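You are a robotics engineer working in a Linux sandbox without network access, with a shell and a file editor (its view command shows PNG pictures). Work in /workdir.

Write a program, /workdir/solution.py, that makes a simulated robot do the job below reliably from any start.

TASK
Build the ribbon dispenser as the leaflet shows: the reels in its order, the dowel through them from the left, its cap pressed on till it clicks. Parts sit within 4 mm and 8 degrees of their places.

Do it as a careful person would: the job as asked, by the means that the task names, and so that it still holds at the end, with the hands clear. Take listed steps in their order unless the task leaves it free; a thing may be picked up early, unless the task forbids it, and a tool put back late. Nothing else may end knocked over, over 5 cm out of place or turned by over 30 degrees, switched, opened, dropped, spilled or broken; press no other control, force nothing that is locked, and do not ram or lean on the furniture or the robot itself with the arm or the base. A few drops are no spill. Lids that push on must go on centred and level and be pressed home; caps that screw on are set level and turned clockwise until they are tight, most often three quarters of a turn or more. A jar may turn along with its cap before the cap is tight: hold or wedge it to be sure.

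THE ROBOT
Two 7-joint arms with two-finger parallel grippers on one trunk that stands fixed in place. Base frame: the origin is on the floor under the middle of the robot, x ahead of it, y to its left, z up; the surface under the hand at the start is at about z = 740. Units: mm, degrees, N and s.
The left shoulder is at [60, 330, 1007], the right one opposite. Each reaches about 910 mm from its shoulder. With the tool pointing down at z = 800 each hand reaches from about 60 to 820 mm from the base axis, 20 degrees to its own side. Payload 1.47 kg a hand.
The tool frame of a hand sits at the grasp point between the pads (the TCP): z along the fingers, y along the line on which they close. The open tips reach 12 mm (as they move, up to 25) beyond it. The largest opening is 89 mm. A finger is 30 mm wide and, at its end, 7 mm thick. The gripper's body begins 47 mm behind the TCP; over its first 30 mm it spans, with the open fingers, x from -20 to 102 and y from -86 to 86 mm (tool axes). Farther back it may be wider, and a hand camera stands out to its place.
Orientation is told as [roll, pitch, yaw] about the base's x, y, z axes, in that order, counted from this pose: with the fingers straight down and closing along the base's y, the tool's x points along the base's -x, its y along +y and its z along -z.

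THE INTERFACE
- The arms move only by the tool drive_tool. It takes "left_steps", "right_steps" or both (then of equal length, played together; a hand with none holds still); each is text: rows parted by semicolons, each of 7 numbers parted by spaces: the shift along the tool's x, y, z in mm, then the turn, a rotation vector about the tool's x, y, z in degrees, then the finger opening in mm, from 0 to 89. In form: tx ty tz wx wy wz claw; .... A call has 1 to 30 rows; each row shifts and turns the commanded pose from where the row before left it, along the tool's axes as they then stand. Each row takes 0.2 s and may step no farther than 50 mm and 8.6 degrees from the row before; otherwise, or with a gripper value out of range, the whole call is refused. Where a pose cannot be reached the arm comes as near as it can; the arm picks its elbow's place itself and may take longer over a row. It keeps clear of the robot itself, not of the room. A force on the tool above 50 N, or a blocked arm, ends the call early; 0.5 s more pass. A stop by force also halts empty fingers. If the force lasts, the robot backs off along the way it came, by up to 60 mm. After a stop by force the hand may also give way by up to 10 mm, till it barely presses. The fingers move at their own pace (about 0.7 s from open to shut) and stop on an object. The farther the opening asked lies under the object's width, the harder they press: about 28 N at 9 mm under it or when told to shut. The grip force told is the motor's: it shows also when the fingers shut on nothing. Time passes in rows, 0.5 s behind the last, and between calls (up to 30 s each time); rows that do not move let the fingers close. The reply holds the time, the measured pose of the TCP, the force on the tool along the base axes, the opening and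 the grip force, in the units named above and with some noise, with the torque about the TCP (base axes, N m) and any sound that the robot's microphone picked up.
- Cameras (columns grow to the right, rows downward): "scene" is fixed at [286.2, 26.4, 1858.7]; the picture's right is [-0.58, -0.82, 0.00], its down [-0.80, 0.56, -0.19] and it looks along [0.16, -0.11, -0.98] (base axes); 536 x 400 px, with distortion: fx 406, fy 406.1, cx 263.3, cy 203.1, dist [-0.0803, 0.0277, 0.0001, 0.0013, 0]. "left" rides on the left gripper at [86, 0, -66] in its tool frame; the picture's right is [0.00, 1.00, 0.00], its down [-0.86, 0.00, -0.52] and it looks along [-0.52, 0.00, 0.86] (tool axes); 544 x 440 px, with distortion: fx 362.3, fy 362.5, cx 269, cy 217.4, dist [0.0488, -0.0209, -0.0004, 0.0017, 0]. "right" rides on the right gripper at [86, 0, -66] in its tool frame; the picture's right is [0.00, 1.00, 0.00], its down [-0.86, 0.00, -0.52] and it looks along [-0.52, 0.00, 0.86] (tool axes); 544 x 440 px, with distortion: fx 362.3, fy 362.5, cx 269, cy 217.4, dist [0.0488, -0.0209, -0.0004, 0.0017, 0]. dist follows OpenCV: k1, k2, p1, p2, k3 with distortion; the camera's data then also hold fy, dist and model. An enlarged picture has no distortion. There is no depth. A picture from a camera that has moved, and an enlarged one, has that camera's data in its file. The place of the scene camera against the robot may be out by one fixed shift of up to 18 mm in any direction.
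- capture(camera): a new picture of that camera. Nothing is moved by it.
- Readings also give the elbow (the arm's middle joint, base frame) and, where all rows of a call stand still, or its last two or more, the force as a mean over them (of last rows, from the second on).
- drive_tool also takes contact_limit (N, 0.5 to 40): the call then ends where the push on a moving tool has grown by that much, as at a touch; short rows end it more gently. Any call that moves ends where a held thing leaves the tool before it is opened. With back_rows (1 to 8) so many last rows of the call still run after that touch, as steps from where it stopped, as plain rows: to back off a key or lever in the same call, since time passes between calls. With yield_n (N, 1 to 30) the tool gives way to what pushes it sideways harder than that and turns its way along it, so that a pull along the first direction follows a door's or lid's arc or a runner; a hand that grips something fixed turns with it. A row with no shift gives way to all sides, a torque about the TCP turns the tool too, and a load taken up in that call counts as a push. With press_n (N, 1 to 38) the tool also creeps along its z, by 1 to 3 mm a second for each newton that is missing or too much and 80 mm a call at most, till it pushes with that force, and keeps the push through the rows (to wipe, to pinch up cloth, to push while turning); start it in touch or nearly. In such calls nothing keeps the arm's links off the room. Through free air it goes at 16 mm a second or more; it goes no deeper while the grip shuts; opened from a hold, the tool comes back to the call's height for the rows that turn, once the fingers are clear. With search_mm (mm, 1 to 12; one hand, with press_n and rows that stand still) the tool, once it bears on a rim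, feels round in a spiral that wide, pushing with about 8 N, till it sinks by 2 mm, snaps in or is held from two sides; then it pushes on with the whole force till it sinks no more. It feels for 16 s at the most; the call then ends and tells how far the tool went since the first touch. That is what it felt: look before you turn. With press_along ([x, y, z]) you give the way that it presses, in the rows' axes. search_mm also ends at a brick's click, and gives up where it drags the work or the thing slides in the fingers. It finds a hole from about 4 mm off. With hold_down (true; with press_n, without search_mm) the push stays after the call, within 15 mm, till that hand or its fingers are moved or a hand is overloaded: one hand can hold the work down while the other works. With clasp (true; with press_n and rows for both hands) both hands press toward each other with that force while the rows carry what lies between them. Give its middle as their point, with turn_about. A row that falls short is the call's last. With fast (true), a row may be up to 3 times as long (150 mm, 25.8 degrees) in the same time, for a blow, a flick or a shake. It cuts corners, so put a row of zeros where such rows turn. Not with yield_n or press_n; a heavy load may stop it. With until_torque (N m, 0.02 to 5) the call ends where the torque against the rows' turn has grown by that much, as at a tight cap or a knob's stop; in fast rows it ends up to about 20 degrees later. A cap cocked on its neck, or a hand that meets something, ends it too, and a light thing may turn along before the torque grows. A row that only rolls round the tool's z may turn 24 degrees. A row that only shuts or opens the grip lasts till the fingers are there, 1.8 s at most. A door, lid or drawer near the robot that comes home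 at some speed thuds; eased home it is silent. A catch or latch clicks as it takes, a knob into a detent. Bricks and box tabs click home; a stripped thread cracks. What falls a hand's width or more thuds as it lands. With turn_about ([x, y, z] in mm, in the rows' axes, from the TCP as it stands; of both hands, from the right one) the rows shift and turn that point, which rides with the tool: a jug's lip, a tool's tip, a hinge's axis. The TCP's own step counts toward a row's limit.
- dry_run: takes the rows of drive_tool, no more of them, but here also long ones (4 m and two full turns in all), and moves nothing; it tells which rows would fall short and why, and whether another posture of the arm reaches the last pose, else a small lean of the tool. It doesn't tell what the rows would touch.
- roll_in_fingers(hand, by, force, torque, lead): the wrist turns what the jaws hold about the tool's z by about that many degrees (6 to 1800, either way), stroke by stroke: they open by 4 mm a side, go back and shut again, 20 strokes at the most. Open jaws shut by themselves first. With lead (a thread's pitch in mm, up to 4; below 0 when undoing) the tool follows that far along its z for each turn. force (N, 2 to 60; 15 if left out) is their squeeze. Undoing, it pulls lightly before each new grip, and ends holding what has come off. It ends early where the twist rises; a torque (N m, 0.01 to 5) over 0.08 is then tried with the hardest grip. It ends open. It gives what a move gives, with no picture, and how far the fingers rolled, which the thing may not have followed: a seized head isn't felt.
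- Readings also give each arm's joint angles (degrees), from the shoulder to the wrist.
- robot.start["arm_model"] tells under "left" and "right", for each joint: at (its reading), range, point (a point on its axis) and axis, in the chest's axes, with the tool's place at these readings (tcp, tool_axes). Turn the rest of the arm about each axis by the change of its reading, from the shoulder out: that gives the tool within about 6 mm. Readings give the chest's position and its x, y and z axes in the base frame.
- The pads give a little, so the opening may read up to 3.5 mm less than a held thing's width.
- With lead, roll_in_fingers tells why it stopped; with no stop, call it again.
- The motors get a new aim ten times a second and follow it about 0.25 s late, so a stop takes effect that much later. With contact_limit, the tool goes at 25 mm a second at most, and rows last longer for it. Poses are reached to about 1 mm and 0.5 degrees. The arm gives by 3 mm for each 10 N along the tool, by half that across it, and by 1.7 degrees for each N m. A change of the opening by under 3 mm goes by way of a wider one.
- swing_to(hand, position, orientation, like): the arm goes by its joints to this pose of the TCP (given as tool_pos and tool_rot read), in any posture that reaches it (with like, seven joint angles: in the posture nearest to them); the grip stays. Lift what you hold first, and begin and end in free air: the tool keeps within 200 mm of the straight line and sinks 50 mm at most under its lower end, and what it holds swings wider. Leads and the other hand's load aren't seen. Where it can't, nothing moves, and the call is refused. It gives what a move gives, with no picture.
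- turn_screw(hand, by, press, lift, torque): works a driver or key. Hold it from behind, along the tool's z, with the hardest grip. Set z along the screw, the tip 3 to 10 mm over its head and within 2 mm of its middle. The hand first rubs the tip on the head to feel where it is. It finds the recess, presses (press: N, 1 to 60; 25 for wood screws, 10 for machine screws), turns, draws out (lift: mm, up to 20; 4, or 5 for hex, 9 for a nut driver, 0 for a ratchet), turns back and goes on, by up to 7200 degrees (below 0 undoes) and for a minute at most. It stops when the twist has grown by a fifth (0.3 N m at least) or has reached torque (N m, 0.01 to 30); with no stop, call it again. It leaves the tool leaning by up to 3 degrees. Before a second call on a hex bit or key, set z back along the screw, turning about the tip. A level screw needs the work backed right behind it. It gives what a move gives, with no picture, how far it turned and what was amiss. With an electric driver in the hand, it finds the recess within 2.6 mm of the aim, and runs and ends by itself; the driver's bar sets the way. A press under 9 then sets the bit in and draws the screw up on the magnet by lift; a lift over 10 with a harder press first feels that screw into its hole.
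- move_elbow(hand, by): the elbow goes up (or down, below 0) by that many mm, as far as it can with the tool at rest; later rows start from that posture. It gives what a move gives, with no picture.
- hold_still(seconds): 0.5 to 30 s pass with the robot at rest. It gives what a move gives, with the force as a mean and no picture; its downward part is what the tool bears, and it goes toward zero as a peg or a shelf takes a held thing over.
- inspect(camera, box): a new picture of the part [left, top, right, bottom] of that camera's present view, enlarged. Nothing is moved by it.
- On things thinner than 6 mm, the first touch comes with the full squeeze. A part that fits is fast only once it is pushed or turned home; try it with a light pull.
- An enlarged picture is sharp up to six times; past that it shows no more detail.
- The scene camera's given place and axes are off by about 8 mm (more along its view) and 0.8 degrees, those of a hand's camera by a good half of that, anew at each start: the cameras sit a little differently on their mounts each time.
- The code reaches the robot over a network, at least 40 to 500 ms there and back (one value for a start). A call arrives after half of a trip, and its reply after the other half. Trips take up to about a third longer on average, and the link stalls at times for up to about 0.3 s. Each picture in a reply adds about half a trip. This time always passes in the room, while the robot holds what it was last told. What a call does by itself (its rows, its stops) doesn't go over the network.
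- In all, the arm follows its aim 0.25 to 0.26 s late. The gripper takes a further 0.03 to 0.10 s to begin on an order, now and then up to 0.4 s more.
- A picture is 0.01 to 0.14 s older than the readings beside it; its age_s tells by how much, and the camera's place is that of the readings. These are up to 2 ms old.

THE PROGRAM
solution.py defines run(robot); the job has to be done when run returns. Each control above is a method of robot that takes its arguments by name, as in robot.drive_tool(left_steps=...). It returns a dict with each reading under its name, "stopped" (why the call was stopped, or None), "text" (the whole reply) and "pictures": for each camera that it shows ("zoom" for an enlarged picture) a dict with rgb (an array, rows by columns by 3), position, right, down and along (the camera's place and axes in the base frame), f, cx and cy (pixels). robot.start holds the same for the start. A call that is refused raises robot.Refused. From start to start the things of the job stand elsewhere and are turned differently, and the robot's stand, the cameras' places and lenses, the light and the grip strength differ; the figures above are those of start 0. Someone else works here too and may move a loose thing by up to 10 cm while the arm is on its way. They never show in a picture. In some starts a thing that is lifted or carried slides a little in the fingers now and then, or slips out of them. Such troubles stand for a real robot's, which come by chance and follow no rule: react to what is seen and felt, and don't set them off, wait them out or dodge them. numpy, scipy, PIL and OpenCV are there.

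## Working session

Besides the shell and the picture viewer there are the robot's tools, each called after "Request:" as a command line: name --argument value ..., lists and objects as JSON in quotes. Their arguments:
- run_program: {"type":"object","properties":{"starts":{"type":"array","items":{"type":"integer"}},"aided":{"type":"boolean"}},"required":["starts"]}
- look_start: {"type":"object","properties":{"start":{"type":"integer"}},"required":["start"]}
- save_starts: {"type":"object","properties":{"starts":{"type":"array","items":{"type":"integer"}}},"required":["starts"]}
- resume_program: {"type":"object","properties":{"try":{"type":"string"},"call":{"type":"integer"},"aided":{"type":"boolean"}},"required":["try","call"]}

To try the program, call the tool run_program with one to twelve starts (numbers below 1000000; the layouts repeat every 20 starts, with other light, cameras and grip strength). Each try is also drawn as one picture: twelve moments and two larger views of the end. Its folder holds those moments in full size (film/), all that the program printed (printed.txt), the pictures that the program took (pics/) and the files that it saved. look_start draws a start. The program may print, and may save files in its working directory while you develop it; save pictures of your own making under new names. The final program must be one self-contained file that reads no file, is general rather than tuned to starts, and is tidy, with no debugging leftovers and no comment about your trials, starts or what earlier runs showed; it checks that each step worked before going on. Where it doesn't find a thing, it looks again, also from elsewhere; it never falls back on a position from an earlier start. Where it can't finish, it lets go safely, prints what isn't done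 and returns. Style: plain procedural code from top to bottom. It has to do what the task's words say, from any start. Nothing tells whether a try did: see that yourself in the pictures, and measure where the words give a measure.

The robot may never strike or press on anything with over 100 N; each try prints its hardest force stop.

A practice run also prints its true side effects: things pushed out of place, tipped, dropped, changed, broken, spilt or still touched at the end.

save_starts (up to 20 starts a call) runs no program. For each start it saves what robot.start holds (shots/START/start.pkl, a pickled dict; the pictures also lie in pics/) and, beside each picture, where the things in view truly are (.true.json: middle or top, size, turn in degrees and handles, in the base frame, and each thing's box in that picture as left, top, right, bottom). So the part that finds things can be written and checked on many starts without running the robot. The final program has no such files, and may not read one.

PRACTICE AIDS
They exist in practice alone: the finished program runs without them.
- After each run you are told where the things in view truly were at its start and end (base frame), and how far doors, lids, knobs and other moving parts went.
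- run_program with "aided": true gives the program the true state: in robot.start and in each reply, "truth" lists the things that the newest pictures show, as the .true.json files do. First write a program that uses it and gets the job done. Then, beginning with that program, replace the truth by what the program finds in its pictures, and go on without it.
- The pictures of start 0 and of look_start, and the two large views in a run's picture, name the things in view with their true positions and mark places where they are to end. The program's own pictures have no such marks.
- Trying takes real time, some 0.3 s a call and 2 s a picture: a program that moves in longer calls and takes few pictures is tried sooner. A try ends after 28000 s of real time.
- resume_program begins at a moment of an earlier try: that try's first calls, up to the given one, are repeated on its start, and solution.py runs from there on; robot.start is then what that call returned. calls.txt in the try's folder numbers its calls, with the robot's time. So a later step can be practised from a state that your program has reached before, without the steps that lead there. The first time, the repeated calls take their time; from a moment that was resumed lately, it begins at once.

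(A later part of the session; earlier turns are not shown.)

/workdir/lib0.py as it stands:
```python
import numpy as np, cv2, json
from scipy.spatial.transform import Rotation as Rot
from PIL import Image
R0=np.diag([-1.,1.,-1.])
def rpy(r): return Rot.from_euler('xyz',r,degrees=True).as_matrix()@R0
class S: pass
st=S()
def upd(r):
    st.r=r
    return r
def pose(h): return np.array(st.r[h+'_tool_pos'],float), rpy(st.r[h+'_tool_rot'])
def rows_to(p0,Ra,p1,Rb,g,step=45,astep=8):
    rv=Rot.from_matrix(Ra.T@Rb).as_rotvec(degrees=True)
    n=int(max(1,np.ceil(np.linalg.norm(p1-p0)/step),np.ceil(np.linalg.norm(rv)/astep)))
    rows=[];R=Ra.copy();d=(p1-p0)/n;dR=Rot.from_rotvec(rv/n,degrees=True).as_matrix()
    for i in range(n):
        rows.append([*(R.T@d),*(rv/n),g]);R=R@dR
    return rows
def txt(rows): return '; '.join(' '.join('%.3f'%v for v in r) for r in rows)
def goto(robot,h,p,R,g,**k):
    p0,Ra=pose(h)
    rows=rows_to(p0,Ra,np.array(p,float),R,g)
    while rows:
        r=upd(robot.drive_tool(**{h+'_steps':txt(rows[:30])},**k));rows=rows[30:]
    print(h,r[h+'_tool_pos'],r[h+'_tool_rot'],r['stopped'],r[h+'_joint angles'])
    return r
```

Request:
run_program --starts '[1]' --aided true

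```text
start 1: the program ran to its end; ended at 2 s after 7 calls; force stops 0; side effects: none; picture: runs/003_start1/film.png
truly, at the start (base frame, mm): ribbon stand middle [474.0, -91.0, 774.0], turned 68.0 degrees; red satin reel middle [501.0, 261.0, 781.0], turned -180.0 degrees; orange satin reel middle [501.0, -262.0, 781.0], turned -180.0 degrees; yellow satin reel middle [501.0, 171.0, 781.0], turned -180.0 degrees; green satin reel middle [501.0, 306.0, 781.0], turned -180.0 degrees; blue satin reel middle [501.0, -307.0, 781.0], turned -180.0 degrees; purple satin reel middle [501.0, -217.0, 781.0], turned -180.0 degrees; pink satin reel middle [501.0, 216.0, 781.0], turned -180.0 degrees; long dowel middle [346.0, 211.0, 765.0], turned -86.0 degrees; guide bar middle [286.0, -32.0, 761.0], turned -90.0 degrees; dowel cap middle [346.0, -252.0, 764.0], turned -90.0 degrees; grey project board middle [391.0, -12.0, 757.0], turned -90.0 degrees; leaflet middle [715.0, -71.0, 873.0], turned -85.0 degrees
truly, at the end (base frame, mm): ribbon stand middle [474.0, -91.0, 774.0], turned 68.0 degrees; red satin reel middle [501.0, 261.0, 781.0], turned -180.0 degrees; orange satin reel middle [501.0, -262.0, 781.0], turned -180.0 degrees; yellow satin reel middle [501.0, 171.0, 781.0], turned -180.0 degrees; green satin reel middle [501.0, 306.0, 781.0], turned -180.0 degrees; blue satin reel middle [501.0, -307.0, 781.0], turned -180.0 degrees; purple satin reel middle [501.0, -217.0, 781.0], turned -180.0 degrees; pink satin reel middle [501.0, 216.0, 781.0], turned -180.0 degrees; long dowel middle [346.0, 211.0, 765.0], turned -86.0 degrees; guide bar middle [286.0, -32.0, 761.0], turned -90.0 degrees; dowel cap middle [346.0, -252.0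, 764.0], turned -90.0 degrees; leaflet middle [715.0, -71.0, 873.0], turned -85.0 degrees; grey project board middle [391.0, -12.0, 757.0], turned -90.0 degrees
['Refused', 'start']
2.39 times; it has an f, cx and cy of its own
dict_keys(['stopped', 'text', '2.39 times; it has an f, cx and cy of its own', 'truth', 'pictures']) {'position': array([  80.7,  -10. , 1694.1]), 'right': array([-0.0375, -0.9993,  0.    ]), 'down': array([-0.9449,  0.0355, -0.3254]), 'along': array([ 0.3252, -0.0122, -0.9456]), 'f': 1087.6, 'cx': 239.7, 'cy': 507.3, 'age_s': 0.09} (396, 536, 3)
right [499.8, -84.4, 999.6] [-0.4, -29.6, 0.0] None [79.9, -13.2, -43.4, 129.9, -40.8, 41.9, -117.9]
t: 1.8
left_tool_pos: [380.8, 91.4, 1075.1]
left_tool_rot: [0.0, 0.0, 0.0]
left_wrist_force: [0.0, 0.2, 0.1]
left_moment: [0.05, -0.01, 0.0]
left_finger_gap: 88.8
left_finger_force: 0.0
left_joint angles: [49.8, -15.7, -11.3, 115.1, -3.1, 80.4, -140.5]
left_elbow: [50.7, 361.2, 1303.5]
right_tool_pos: [499.8, -84.4, 999.6]
right_tool_rot: [-0.4, -29.6, 0.0]
right_wrist_force: [0.4, 0.3, -1.0]
right_moment: [0.03, 0.01, -0.01]
right_finger_gap: 88.6
right_finger_force: 0.1
right_joint angles: [79.9, -13.2, -43.4, 129.9, -40.8, 41.9, -117.9]
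right_elbow: [92.3, -365.1, 1299.9]
right joints allow a turn about the tool's z of: [300.0, -70.0]
chest position: [0.1, 0.0, 1007.1]
chest axes: [[1.0, 0.0, 0.0], [0.0, 1.0, 0.0001], [0.0, -0.0001, 1.0]]
dict_keys(['stopped', 'text', 't', 'left_tool_pos', 'left_tool_rot', 'left_wrist_force', 'left_moment', 'left_finger_gap', 'left_finger_force', 'left_joint angles', 'left_elbow', 'right_tool_pos', 'right_tool_rot', 'right_wrist_force', 'right_moment', 'right_finger_gap', 'right_finger_force', 'right_joint angles', 'right_elbow', "right joints allow a turn about the tool's z of", 'chest position', 'chest axes', 'truth', 'pictures']) dict_keys([])
```

```bash
cd /workdir; ls runs/003_start1 runs/003_start1/pics; cat runs/003_start1/calls.txt; cat > mont.py <<'E'
import sys
from PIL import Image
out=sys.argv[1]; cols=int(sys.argv[2]); sc=float(sys.argv[3])
ims=[Image.open(f).convert('RGB') for f in sys.argv[4:]]
ims=[im.resize((int(im.width*sc),int(im.height*sc)),Image.LANCZOS) for im in ims]
w=max(i.width for i in ims);h=max(i.height for i in ims)
M=Image.new('RGB',(w*cols,h*((len(ims)+cols-1)//cols)))
for i,im in enumerate(ims): M.paste(im,(w*(i%cols),h*(i//cols)))
M.save(out)
E
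python3 mont.py pics/a.png 3 1 $(ls runs/003_start1/pics/*.png | grep -v /000_)
```

```text
runs/003_start1:
calls.txt
film
film.png
pics
printed.txt
solution.py

runs/003_start1/pics:
000_left.json
000_left.png
000_right.json
000_right.png
000_scene.json
000_scene.png
001_zoom.json
001_zoom.png
003_right.json
003_right.png
004_zoom.json
004_zoom.png
005_zoom.json
005_zoom.png
006_zoom.json
006_zoom.png
007_zoom.json
007_zoom.png
1 0.1 s inspect
2 1.8 s drive_tool
3 1.8 s capture
4 2.0 s inspect
5 2.1 s inspect
6 2.2 s inspect
7 2.3 s inspect
```

View /workdir/pics/a.png

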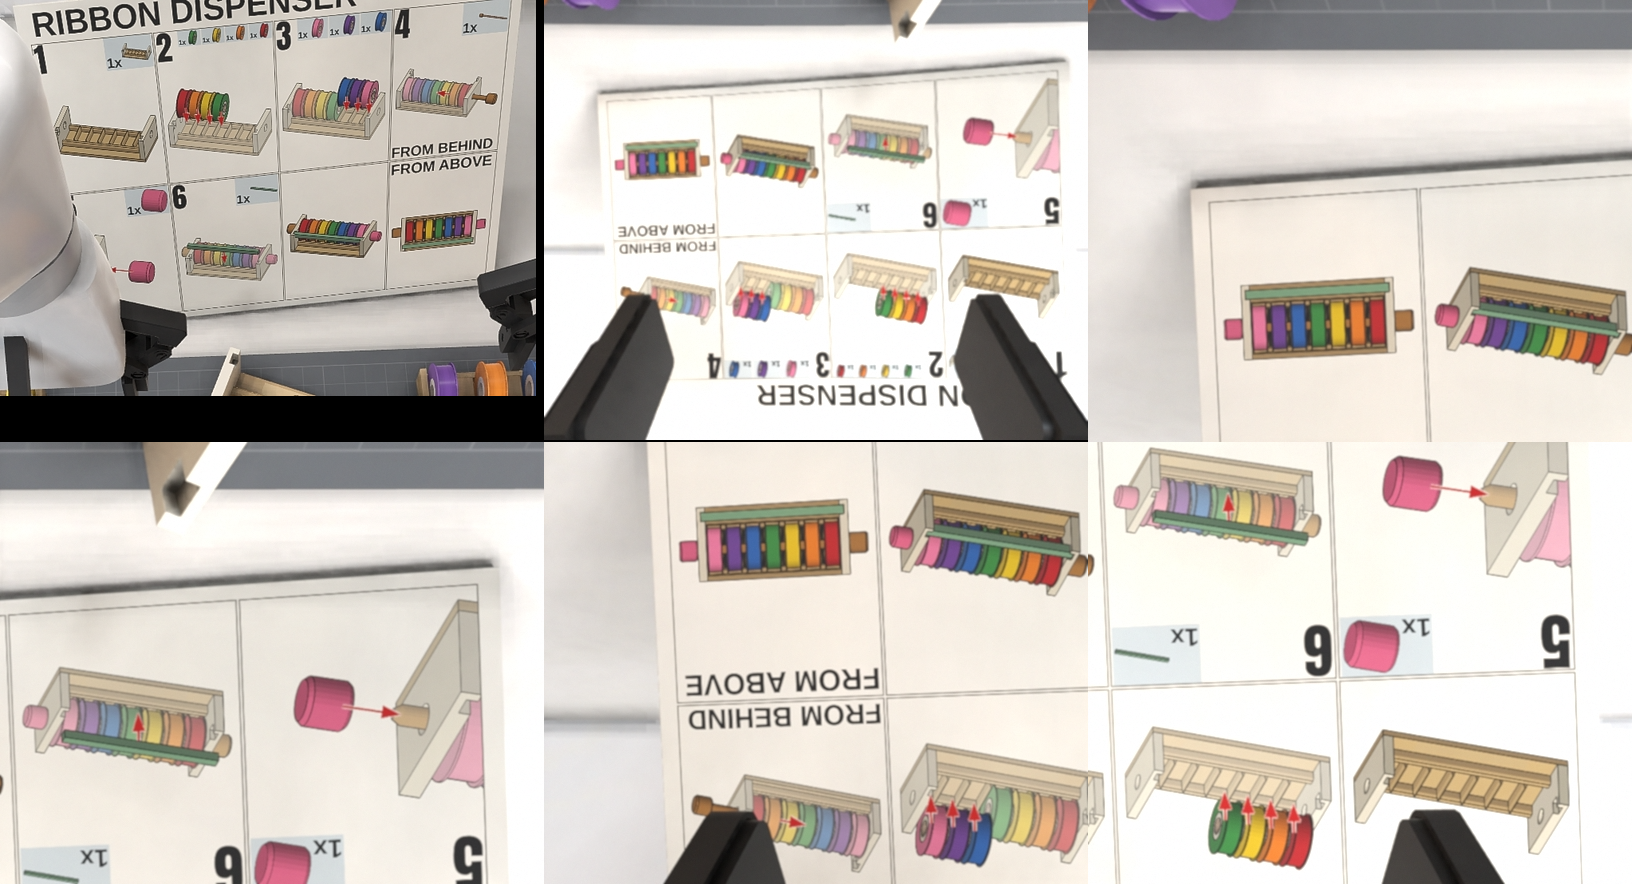

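```bash
cd /workdir; cat >> lib0.py <<'E'
CAMP=np.array([86,0,-66.]); CAMA=np.array([-0.518,0,0.855])
def view(robot,h,target,dist,R,g=89,up=0):
    p=np.array(target,float)-R@(CAMP+CAMA*dist+np.array([-0.855,0,-0.518])*up)
    goto(robot,h,p,R,g)
    upd(robot.hold_still(seconds=0.5))
    return robot.capture(camera=h)
E
cat lib0.py > solution.py; cat >> solution.py <<'E'
def run(robot):
    upd(robot.start)
    c=[592,-76,774]
    view(robot,'right',c,220,rpy([0,31,0]),up=-40)
    view(robot,'right',c,220,rpy([0,0,0]),up=-40)
    view(robot,'right',c,220,rpy([0,-20,0]),up=-40)
    view(robot,'right',c,240,rpy([0,-20,60]),up=-40)
    view(robot,'right',c,220,rpy([0,-15,90]),up=-40)
    view(robot,'right',c,220,rpy([0,0,160]),up=-40)
    view(robot,'right',[703,-238,780],200,rpy([0,0,60]),up=-40)
    view(robot,'right',[548,-227,764],200,rpy([0,-15,90]),up=-40)
    view(robot,'right',[548,-227,764],200,rpy([0,0,0]),up=-40)
    view(robot,'right',[490,-6,764],200,rpy([0,0,20]),up=-40)
    goto(robot,'right',[400,-300,1000],rpy([0,0,0]),89)
    view(robot,'left',[552,236,765],230,rpy([0,0,0]),up=-40)
    view(robot,'left',[707,260,780],220,rpy([0,0,-30]),up=-40)
E
```

```text
(no output)
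```

Request:
run_program --starts '[4]'

```text
start 4: the program ran to its end; ended at 43 s after 37 calls; force stops 0; side effects: none; picture: runs/004_start4/film.png
truly, at the start (base frame, mm): ribbon stand middle [592.0, -76.0, 774.0], turned -91.0 degrees; red satin reel middle [708.0, 284.0, 781.0], turned 179.0 degrees; orange satin reel middle [703.0, -238.0, 781.0], turned 179.0 degrees; yellow satin reel middle [707.0, 194.0, 781.0], turned 179.0 degrees; green satin reel middle [708.0, 329.0, 781.0], turned 179.0 degrees; blue satin reel middle [702.0, -283.0, 781.0], turned 179.0 degrees; purple satin reel middle [703.0, -193.0, 781.0], turned 179.0 degrees; pink satin reel middle [707.0, 239.0, 781.0], turned 179.0 degrees; long dowel middle [552.0, 236.0, 765.0], turned -86.0 degrees; guide bar middle [490.0, -6.0, 761.0], turned -91.0 degrees; dowel cap middle [548.0, -227.0, 764.0], turned -91.0 degrees
truly, at the end (base frame, mm): ribbon stand middle [592.0, -76.0, 774.0], turned -91.0 degrees; red satin reel middle [708.0, 284.0, 781.0], turned 179.0 degrees; orange satin reel middle [703.0, -238.0, 781.0], turned 179.0 degrees; yellow satin reel middle [707.0, 194.0, 781.0], turned 179.0 degrees; green satin reel middle [708.0, 329.0, 781.0], turned 179.0 degrees; blue satin reel middle [702.0, -283.0, 781.0], turned 179.0 degrees; purple satin reel middle [703.0, -193.0, 781.0], turned 179.0 degrees; pink satin reel middle [707.0, 239.0, 781.0], turned 179.0 degrees; long dowel middle [552.0, 236.0, 765.0], turned -86.0 degrees; guide bar middle [490.0, -6.0, 761.0], turned -91.0 degrees; dowel cap middle [548.0, -227.0, 764.0], turned -91.0 degrees; grey project board middle [595.0, 13.0, 757.0], turned -91.0 degrees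; leaflet middle [955.0, -71.0, 873.0], turned -87.0 degrees
right [614.6, -109.7, 931.2] [0.2, 24.5, 0.2] None [25.3, 64.3, -32.9, 25.1, 35.0, 118.0, -166.7]
right [597.9, -75.4, 917.3] [-0.2, 0.1, -0.3] None [53.0, 31.1, -35.5, 88.9, 19.0, 66.2, -166.0]
right [548.2, -76.0, 910.2] [0.1, -19.9, 0.0] None [75.8, 12.4, -47.2, 122.7, -1.6, 31.5, -148.2]
right [557.5, -105.1, 925.4] [-0.2, -20.8, 61.5] stopped in row 8 (right hand): the arm was blocked (upper arm on something outside); the commanded pose is now the measured one [-50.1, 86.1, 105.8, 115.0, -81.7, 81.8, -175.0]
right [558.7, -105.0, 924.9] [-0.2, -20.6, 62.5] None [-46.1, 96.8, 112.2, 114.2, -89.0, 92.4, -175.5]
right [558.5, -105.2, 924.8] [-0.3, -20.6, 62.5] None [-46.1, 96.7, 112.1, 114.3, -89.1, 92.4, -175.4]
right [565.3, -112.4, 923.0] [0.1, -19.8, 60.9] None [-42.8, 103.5, 117.1, 113.1, -94.5, 100.2, -175.2]
right [565.6, -114.1, 922.6] [0.0, -19.5, 60.8] None [-46.0, 96.8, 112.3, 113.0, -89.4, 93.7, -175.1]
right [564.3, -227.0, 889.0] [-0.2, -0.1, -0.1] None [-50.6, 89.1, 108.0, 107.2, -83.8, 107.0, -122.2]
right [506.6, 0.0, 891.5] [0.0, 0.1, 19.9] None [-20.0, 85.4, 105.2, 97.1, -83.3, 104.4, -121.4]
right [445.6, -168.0, 952.7] [0.3, -0.4, 9.3] stopped in row 6 (right hand): the arm was blocked (upper arm on something outside); the commanded pose is now the measured one [-46.5, 93.5, 121.9, 121.8, -75.4, 118.3, -111.3]
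left [551.2, 236.0, 916.8] [0.2, 0.0, 0.1] None [81.2, 58.6, -94.6, 110.2, 58.7, 83.3, 151.6]
left [713.0, 255.5, 921.0] [0.1, 0.3, -30.1] None [40.9, 62.4, -73.5, 62.3, 57.9, 89.6, 132.7]
```

```bash
cd /workdir; ls runs/004_start4/pics/*.png | xargs -n1 basename | tr '\n' ' '; python3 mont.py pics/a.png 3 1 $(ls runs/004_start4/pics/*.png | grep -v /000_ | sed -n '1,4p;7,12p' | sed -n '1,4p;6,10p')
```

```text
000_left.png 000_right.png 000_scene.png 003_right.png 007_right.png 010_right.png 014_right.png 017_right.png 021_right.png 024_right.png 027_right.png 031_right.png 034_right.png 040_left.png 043_left.png 
```

View /workdir/pics/a.png

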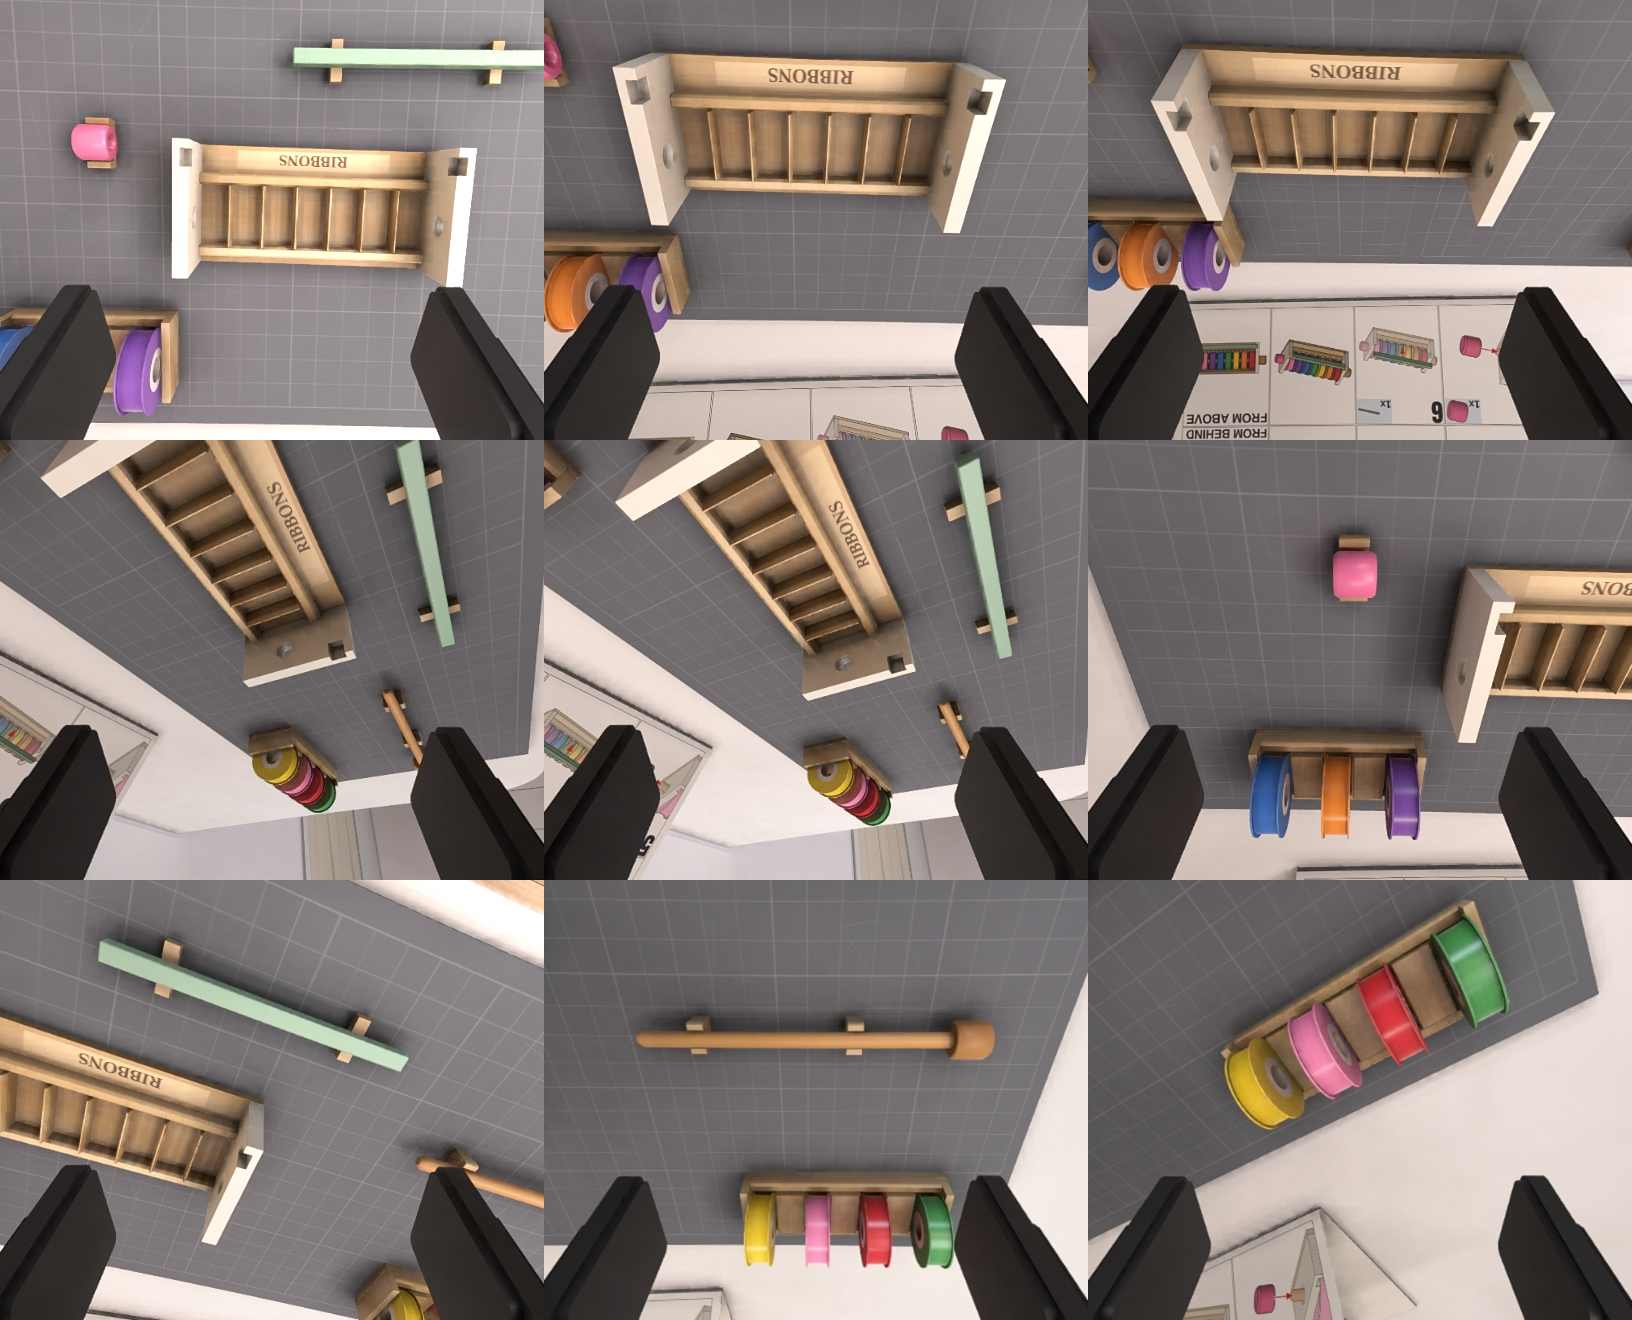

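```bash
cd /workdir; cat > t1.py <<'E'
import json,pickle,numpy as np,cv2
from lib0 import *
for s in range(20):
    d=pickle.load(open(f'shots/{s}/start.pkl','rb'))
    T={}
    for c in ('scene','left','right'):
        for x in json.load(open(f'shots/{s}/pics/000_{c}.true.json'))['things']: T[x['name']]=x
    bar=T['guide bar']; g=np.array(T['green satin reel']['centre']);b=np.array(T['blue satin reel']['centre'])
    Y=(g-b)/np.linalg.norm(g-b);X=np.array([Y[1],-Y[0],0]);o=(g+b)/2-110*X-11.5*Y
    rel=lambda n: [round(float((np.array(T[n]['centre'])-o)@a)) for a in (X,Y)] if n in T else None
    m=[]
    for h in ('left','right'):
        R=rpy(d[h+'_tool_rot']);p=d['pictures'][h]
        m.append((R.T@(p['position']-d[h+'_tool_pos'])).round(1).tolist())
    print(s,o[:2].round(),round(np.degrees(np.arctan2(X[1],X[0])),1),'stand',rel('ribbon stand'),T['ribbon stand']['yaw'],'leaf',rel('leaflet'),T.get('leaflet',{}).get('yaw'),'cap',rel('dowel cap'),'dow',rel('long dowel'),'bar',rel('guide bar'),''.join(n[0:2] for n in sorted([n for n in T if 'reel' in n],key=lambda n:-T[n]['centre'][1])),m)
ims=[]
for s in range(20):
    d=pickle.load(open(f'shots/{s}/start.pkl','rb'))
    ims.append(cv2.resize(d['pictures']['scene']['rgb'],(402,300),interpolation=cv2.INTER_AREA))
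ims=ims[6:]+[ims[0]*0]*2
Image.fromarray(np.vstack([np.hstack(ims[i:i+4]) for i in range(0,16,4)])).save('pics/a.png')
E
python3 t1.py
```

```text
0 [ 492. -118.] -0.2 stand [52, 18] 84.0 leaf None None cap [-45, -241] dow [-46, 223] bar [-105, -20] grrepiyepuorbl [[87.4, -0.4, -65.9], [86.3, 0.2, -66.0]]
1 [391. -12.] -0.0 stand [83, -79] 68.0 leaf [324, -59] -85.0 cap [-45, -240] dow [-45, 223] bar [-105, -20] grrepiyepuorbl [[86.5, -0.9, -65.9], [86.7, 0.3, -66.1]]
2 [553. -75.] 0.7 stand [67, -83] -72.0 leaf None None cap [-44, -241] dow [-45, 223] bar [-105, -20] grrepiyepuorbl [[85.6, -0.1, -65.5], [86.7, -0.6, -66.2]]
3 [604. -80.] 0.3 stand [49, 17] -152.0 leaf None None cap [-45, -240] dow [-44, 223] bar [-105, -19] grrepiyepuorbl [[86.1, -0.6, -66.1], [86.9, 0.0, -66.0]]
4 [595.  13.] -0.6 stand [-2, -89] -91.0 leaf None None cap [-45, -240] dow [-45, 223] bar [-105, -20] grrepiyepuorbl [[86.6, -1.1, -65.9], [87.0, 0.2, -66.3]]
5 [550. -46.] 0.2 stand [14, -110] 87.0 leaf None None cap [-45, -241] dow [-45, 223] bar [-105, -20] grrepiyepuorbl [[86.5, 0.6, -66.0], [86.3, 0.0, -66.2]]
6 [596. -43.] -0.2 stand [86, -115] 4.0 leaf None None cap [-44, -241] dow [-45, 223] bar [-105, -20] grrepiyepuorbl [[85.7, -0.5, -65.9], [86.5, -0.3, -66.3]]
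7 [ 399. -105.] 0.9 stand [61, -27] 87.0 leaf None None cap [-45, -241] dow [-45, 224] bar [-105, -20] grrepiyepuorbl [[86.4, 1.0, -66.0], [86.2, 0.0, -66.0]]
8 [541. -12.] -0.0 stand [-1, -22] 91.0 leaf [340, 88] -97.0 cap [-45, -240] dow [-45, 224] bar [-105, -20] grrepiyepuorbl [[86.1, -0.8, -66.2], [86.8, 0.2, -66.1]]
9 [ 495. -112.] 0.5 stand [126, 67] -93.0 leaf None None cap [-45, -240] dow [-45, 223] bar [-105, -20] grrepiyepuorbl [[86.1, -1.0, -65.9], [86.9, 0.1, -66.3]]
10 [543.  -9.] -0.2 stand [121, -40] -83.0 leaf None None cap [-45, -241] dow [-45, 223] bar [-105, -20] grrepiyepuorbl [[85.9, 0.2, -65.9], [86.1, -0.2, -66.1]]
11 [448. -23.] 0.7 stand [70, 30] 76.0 leaf None None cap [-44, -240] dow [-45, 223] bar [-105, -20] grrepiyepuorbl [[86.3, 0.6, -66.2], [86.3, -0.1, -66.0]]
12 [446.  -1.] -0.1 stand [49, -105] -171.0 leaf [340, -13] -86.0 cap [-45, -240] dow [-45, 223] bar [-105, -19] grrepiyepuorbl [[87.1, -0.2, -66.1], [86.2, 0.1, -66.3]]
13 [448. -82.] -0.0 stand [76, -82] 163.0 leaf [381, 104] -105.0 cap [-45, -240] dow [-45, 224] bar [-105, -20] grrepiyepuorbl [[86.8, -1.0, -65.9], [86.8, 0.3, -66.1]]
14 [ 448. -162.] -0.7 stand [81, -19] 66.0 leaf [375, -18] -101.0 cap [-45, -241] dow [-45, 223] bar [-105, -19] grrepiyepuorbl [[87.1, -0.2, -65.8], [86.6, 0.2, -66.6]]
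15 [494. -31.] -0.3 stand [25, -44] 77.0 leaf None None cap [-44, -241] dow [-45, 223] bar [-105, -20] grrepiyepuorbl [[87.4, 0.1, -65.8], [86.4, 0.5, -66.0]]
16 [ 552. -119.] -0.6 stand [45, -46] 37.0 leaf None None cap [-46, -240] dow [-45, 223] bar [-105, -20] grrepiyepuorbl [[85.4, -0.1, -66.1], [86.6, -0.5, -66.1]]
17 [446. -19.] -0.5 stand [43, 63] -100.0 leaf None None cap [-45, -240] dow [-45, 223] bar [-105, -19] grrepiyepuorbl [[87.0, -0.3, -66.0], [86.6, 0.6, -66.2]]
18 [447. 125.] -0.5 stand [73, 61] -96.0 leaf [316, -193] -87.0 cap [-45, -240] dow [-45, 223] bar [-105, -19] grrepiyepuorbl [[87.1, -0.7, -65.8], [86.9, 0.4, -65.9]]
19 [398. -56.] -1.0 stand [89, 56] 105.0 leaf [326, -113] -85.0 cap [-45, -241] dow [-45, 222] bar [-105, -20] grrepiyepuorbl [[85.6, -0.4, -65.9], [86.9, -0.2, -66.1]]
```

View /workdir/pics/a.png

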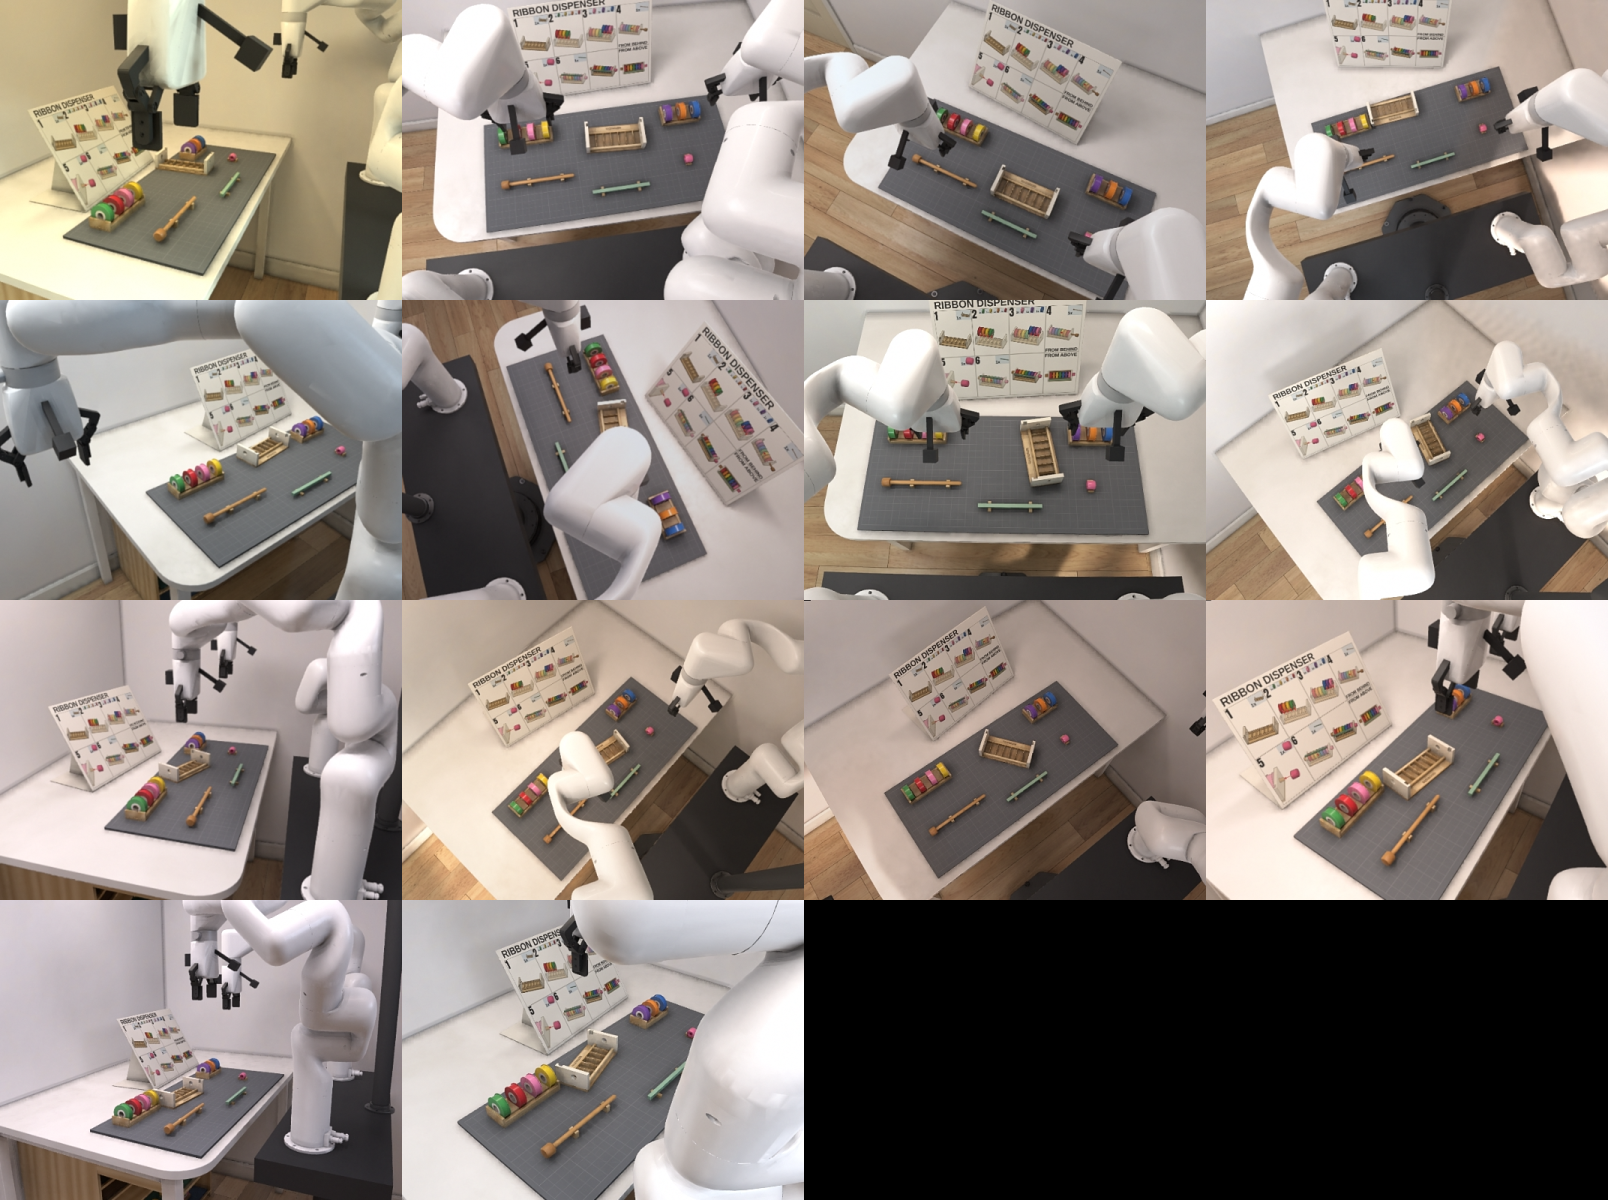

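```bash
cd /workdir; cat >> lib0.py <<'E'
def fk(h,q):
    m=st.model[h]; T=np.eye(4); pts=[];axs=[]
    for a,p,d in zip(np.array(m['axis']),np.array(m['point']),np.radians(np.array(q)-m['at'])):
        pts.append(T[:3,:3]@p+T[:3,3]);axs.append(T[:3,:3]@a)
        M=np.eye(4);M[:3,:3]=cv2.Rodrigues(a/np.linalg.norm(a)*d)[0];M[:3,3]=p-M[:3,:3]@p;T=T@M
    c=st.chest
    return T[:3,:3]@m['tcp']+T[:3,3]+c, T[:3,:3]@np.array(m['tool_axes']).T, np.array(pts)+c, np.array(axs)
def ik(h,p,R):
    sh=np.array(st.model[h]['point'][0])+st.chest
    az=np.degrees(np.arctan2(p[1]-sh[1],p[0]-sh[0])); s=1 if h=='right' else -1
    q=np.array([s*az,10,0,100,0,85,0.])
    _,Rq,_,ax=fk(h,q)
    q[6]=Rot.from_matrix(R@Rq.T).as_rotvec(degrees=True)@ax[6]
    for i in range(60):
        pp,Rq,pts,ax=fk(h,q)
        e=np.r_[p-pp,300*Rot.from_matrix(R@Rq.T).as_rotvec()]
        if np.linalg.norm(e)<0.3: break
        J=np.vstack([np.cross(ax,pp-pts).T,300*ax.T]);J[:,2]=0
        dq=J.T@np.linalg.solve(J@J.T+100*np.eye(6),e)
        q+=np.degrees(dq*min(1,0.3/np.abs(dq).max()))
    return q,np.linalg.norm(e)
def init(s):
    upd(s);st.model=s['arm_model'];st.chest=np.array(s['chest position'])
def to_rpy(R): return Rot.from_matrix(R@R0).as_euler('xyz',degrees=True)
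def swing(robot,h,p,R):
    q,e=ik(h,np.array(p,float),R)
    r=upd(robot.swing_to(hand=h,position=[float(v) for v in p],orientation=[float(v) for v in to_rpy(R)],like=[float(v) for v in q]))
    print('swing',h,q.round(),round(e,1),r[h+'_tool_pos'],r[h+'_tool_rot'],r['stopped'],r[h+'_joint angles'],r['t'])
E
cat > t2.py <<'E'
from lib0 import *
import pickle
init(pickle.load(open('shots/4/start.pkl','rb')))
for h,q in (('right',[53.0, 31.1, -35.5, 88.9, 19.0, 66.2, -166.0]),('right',[-20.0, 85.4, 105.2, 97.1, -83.3, 104.4, -121.4]),('left',[40.9, 62.4, -73.5, 62.3, 57.9, 89.6, 132.7])):
    p,R,_,_=fk(h,q);print(p.round(1),to_rpy(R).round(1))
for h,p,y in (('right',[590,-76,900],180),('right',[590,-76,900],90),('left',[590,76,900],-90),('left',[713,103,820],180),('left',[713,103,900],180),('left',[290,0,800],-90)):
    q,e=ik(h,np.array(p,float),rpy([0,0,y]));print(h,p,y,q.round(),e)
E
python3 t2.py
cat lib0.py > solution.py; cat >> solution.py <<'E'
import pickle
def run(robot):
    init(robot.start)
    out=[]
    def keep(r,h):
        out.append(dict(pic=list(r['pictures'].values())[0],p=pose(h)[0],R=pose(h)[1],h=h,gap=st.r[h+'_finger_gap']))
    c=[474,-91,774]
    swing(robot,'left',[400,350,1020],rpy([0,0,-90]))
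    swing(robot,'right',[450,-150,1020],rpy([0,0,180]))
    for yaw,pitch,d in ((180,0,230),(158,20,230),(120,0,230),(68,-20,230),(100,-30,230),(200,-30,230),(248,-20,230),(290,0,230),(248,20,250)):
        r=view(robot,'right',c,d,rpy([0,pitch,yaw]),up=-40);keep(r,'right')
        for b in ([40,20,312,240],[232,20,504,240],[136,130,408,350]):
            keep(robot.inspect(camera='right',box=b),'right')
    pickle.dump(out,open('views.pkl','wb'))
E
```

```text
[598.5 -75.5 917.4] [-0.1  0.  -0.3]
[5.063e+02 5.000e-01 8.915e+02] [ 0.1  0.  20. ]
[713.5 255.4 920.9] [  0.2   0.2 -30.1]
right [590, -76, 900] 180 [26. 26.  0. 93. -0. 61. 26.] 0.013587134135131152
right [590, -76, 900] 90 [ 26.  26.   0.  93.  -0.  61. 116.] 0.013602624605701953
left [590, 76, 900] -90 [ 26.  26.   0.  93.  -0.  61. 116.] 0.013643290689179471
left [713, 103, 820] 180 [19. 55.  0. 58. -0. 67. 19.] 0.2284891525645309
left [713, 103, 900] 180 [19. 52.  0. 50. -0. 78. 19.] 0.018191575010205397
left [290, 0, 800] -90 [ 55.   5.   0. 143.  -0.  32. 145.] 0.2523871311411099
```

Request:
run_program --starts '[1]'

```text
start 1: the program ran to its end; ended at 42 s after 56 calls; force stops 0; side effects: none; picture: runs/005_start1/film.png
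truly, at the start (base frame, mm): ribbon stand middle [474.0, -91.0, 774.0], turned 68.0 degrees; red satin reel middle [501.0, 261.0, 781.0], turned -180.0 degrees; orange satin reel middle [501.0, -262.0, 781.0], turned -180.0 degrees; yellow satin reel middle [501.0, 171.0, 781.0], turned -180.0 degrees; green satin reel middle [501.0, 306.0, 781.0], turned -180.0 degrees; blue satin reel middle [501.0, -307.0, 781.0], turned -180.0 degrees; purple satin reel middle [501.0, -217.0, 781.0], turned -180.0 degrees; pink satin reel middle [501.0, 216.0, 781.0], turned -180.0 degrees; long dowel middle [346.0, 211.0, 765.0], turned -86.0 degrees; guide bar middle [286.0, -32.0, 761.0], turned -90.0 degrees; dowel cap middle [346.0, -252.0, 764.0], turned -90.0 degrees; grey project board middle [391.0, -12.0, 757.0], turned -90.0 degrees; leaflet middle [715.0, -71.0, 873.0], turned -85.0 degrees
truly, at the end (base frame, mm): ribbon stand middle [474.0, -91.0, 774.0], turned 68.0 degrees; red satin reel middle [501.0, 261.0, 781.0], turned -180.0 degrees; orange satin reel middle [501.0, -262.0, 781.0], turned -180.0 degrees; yellow satin reel middle [501.0, 171.0, 781.0], turned -180.0 degrees; green satin reel middle [501.0, 306.0, 781.0], turned -180.0 degrees; blue satin reel middle [501.0, -307.0, 781.0], turned -180.0 degrees; purple satin reel middle [501.0, -217.0, 781.0], turned -180.0 degrees; pink satin reel middle [501.0, 216.0, 781.0], turned -180.0 degrees; long dowel middle [346.0, 211.0, 765.0], turned -86.0 degrees; guide bar middle [286.0, -32.0, 761.0], turned -90.0 degrees; dowel cap middle [346.0, -252.0, 764.0], turned -90.0 degrees; grey project board middle [391.0, -12.0, 757.0], turned -90.0 degrees; leaflet middle [715.0, -71.0, 873.0],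 turned -85.0 degrees
swing left [ -3. -27.   0. 134.  -0.  73.  87.] 0.0 [399.9, 349.9, 1020.4] [0.1, -0.2, -90.1] None [-5.5, -27.0, 1.7, 133.8, 1.0, 73.1, 85.6] 5.2
swing right [ 25.  -9.   0. 118.   0.  71.  25.] 0.2 [450.3, -149.6, 1019.6] [-0.2, -0.2, 179.9] None [26.7, -9.1, -1.9, 118.1, 0.0, 71.2, 24.9] 9.2
right [474.0, -94.5, 925.5] [0.3, 0.3, -179.8] None [28.6, 3.7, 1.2, 119.7, -0.5, 56.5, 29.9]
right [424.7, -68.5, 917.2] [-0.2, 20.0, 157.7] None [33.0, -5.8, 9.2, 135.3, -24.8, 44.1, 81.5]
right [471.7, -90.4, 923.3] [0.2, -0.1, 120.2] None [26.9, 4.0, 3.3, 119.6, -0.2, 56.5, 90.1]
right [455.5, -138.4, 916.8] [-0.2, -19.7, 67.8] None [21.8, -10.2, -0.6, 141.3, 23.5, 37.3, 116.0]
right [486.9, -164.6, 907.1] [-0.1, -30.1, 100.3] None [19.1, 3.1, -10.5, 127.0, 37.4, 57.1, 65.5]
right [543.1, -65.3, 905.6] [-0.3, -30.1, -159.9] None [25.5, 49.3, 2.6, 53.7, 2.3, 106.9, 7.9]
right [493.2, -42.9, 916.1] [0.3, -20.1, -112.0] None [30.3, 26.3, 9.9, 89.2, -14.1, 82.9, -24.3]
right [475.5, -91.4, 925.4] [-0.2, 0.0, -69.9] None [16.6, 4.5, 13.6, 118.8, -1.2, 57.0, -79.4]
right [455.2, -137.4, 935.2] [-0.1, 20.2, -111.9] None [12.4, -12.0, 8.1, 139.6, 25.6, 41.2, -65.4]
```

```bash
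cd /workdir; ls runs/005_start1; cat > t3.py <<'E'
from lib0 import *
import pickle
V=pickle.load(open('runs/005_start1/views.pkl','rb'))
for v in V[::4]+V[1:4]:
    p=v['pic'];R=v['R']
    C=np.array([p['right'],p['down'],p['along']])
    print((R.T@(p['position']-v['p'])).round(1),(C@R).round(4).tolist(),p['f'],p['cx'],p['cy'],p['rgb'].shape,p['age_s'])
Image.fromarray(np.vstack([np.hstack([V[i]['pic']['rgb'] for i in r]) for r in ((4,7,13),(16,19,27))])).save('pics/a.png')
E
python3 t3.py
```

```text
calls.txt
film
film.png
pics
printed.txt
solution.py
views.pkl
[ 85.8  -0.1 -66.2] [[0.0007, 1.0, -0.001], [-0.8554, 0.0001, -0.518], [-0.518, 0.0011, 0.8554]] 362.3 269.0 217.4 (440, 544, 3) 0.03
[ 85.9  -0.1 -66.6] [[-0.0002, 1.0, -0.001], [-0.8564, -0.0007, -0.5162], [-0.5163, 0.0008, 0.8564]] 362.3 269.0 217.4 (440, 544, 3) 0.031
[ 86.3   0.1 -66. ] [[0.0009, 1.0001, -0.0013], [-0.8567, 0.0001, -0.5158], [-0.5158, 0.0015, 0.8567]] 362.3 269.0 217.4 (440, 544, 3) 0.035
[ 86.6   0.5 -66.3] [[0.0005, 1.0001, -0.0004], [-0.8565, 0.0003, -0.5163], [-0.5163, 0.0005, 0.8564]] 362.3 269.0 217.4 (440, 544, 3) 0.021
[ 86.3  -0.  -66.1] [[0.0004, 1.0001, -0.0017], [-0.8563, -0.0005, -0.5165], [-0.5165, 0.0016, 0.8563]] 362.3 269.0 217.4 (440, 544, 3) 0.042
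[ 86.3  -0.2 -66.1] [[0.0004, 1.0, -0.0016], [-0.8555, -0.0004, -0.5179], [-0.5179, 0.0015, 0.8554]] 362.3 269.0 217.4 (440, 544, 3) 0.038
[ 86.6  -0.6 -66.1] [[-0.0002, 0.9999, -0.0003], [-0.8551, -0.0004, -0.5184], [-0.5184, 0.0002, 0.8552]] 362.3 269.0 217.4 (440, 544, 3) 0.037
[ 86.7  -0.3 -66.3] [[0.0005, 1.0, 0.0003], [-0.8555, 0.0005, -0.5178], [-0.5178, -0.0, 0.8555]] 362.3 269.0 217.4 (440, 544, 3) 0.026
[ 86.4  -0.2 -66.3] [[0.0008, 1.0, 0.0004], [-0.8556, 0.0008, -0.5176], [-0.5175, 0.0001, 0.8557]] 362.3 269.0 217.4 (440, 544, 3) 0.028
[ 85.8  -0.1 -66.2] [[0.0007, 1.0, -0.001], [-0.8554, 0.0001, -0.518], [-0.518, 0.0011, 0.8554]] 732.6 457.1 394.6 (442, 544, 3) 0.017
[ 85.8  -0.1 -66.1] [[0.0007, 1.0, -0.001], [-0.8554, 0.0001, -0.518], [-0.518, 0.0011, 0.8554]] 736.0 75.3 395.6 (442, 544, 3) 0.034
[ 85.8  -0.1 -66.2] [[0.0007, 1.0, -0.001], [-0.8554, 0.0001, -0.518], [-0.518, 0.0011, 0.8554]] 729.3 266.5 175.7 (442, 544, 3) 0.021Traceback (most recent call last):
  File "/workdir/t3.py", line 8, in <module>
    Image.fromarray(np.vstack([np.hstack([V[i]['pic']['rgb'] for i in r]) for r in ((4,7,13),(16,19,27))])).save('pics/a.png')
                               ~~~~~~~~~^^^^^^^^^^^^^^^^^^^^^^^^^^^^^^^^^
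    return _nx.concatenate(arrs, 1, dtype=dtype, casting=casting)
           ~~~~~~~~~~~~~~~^^^^^^^^^^^^^^^^^^^^^^^^^^^^^^^^^^^^^^^
ValueError: all the input array dimensions except for the concatenation axis must match exactly, but along dimension 0, the array at index 0 has size 440 and the array at index 1 has size 442
```

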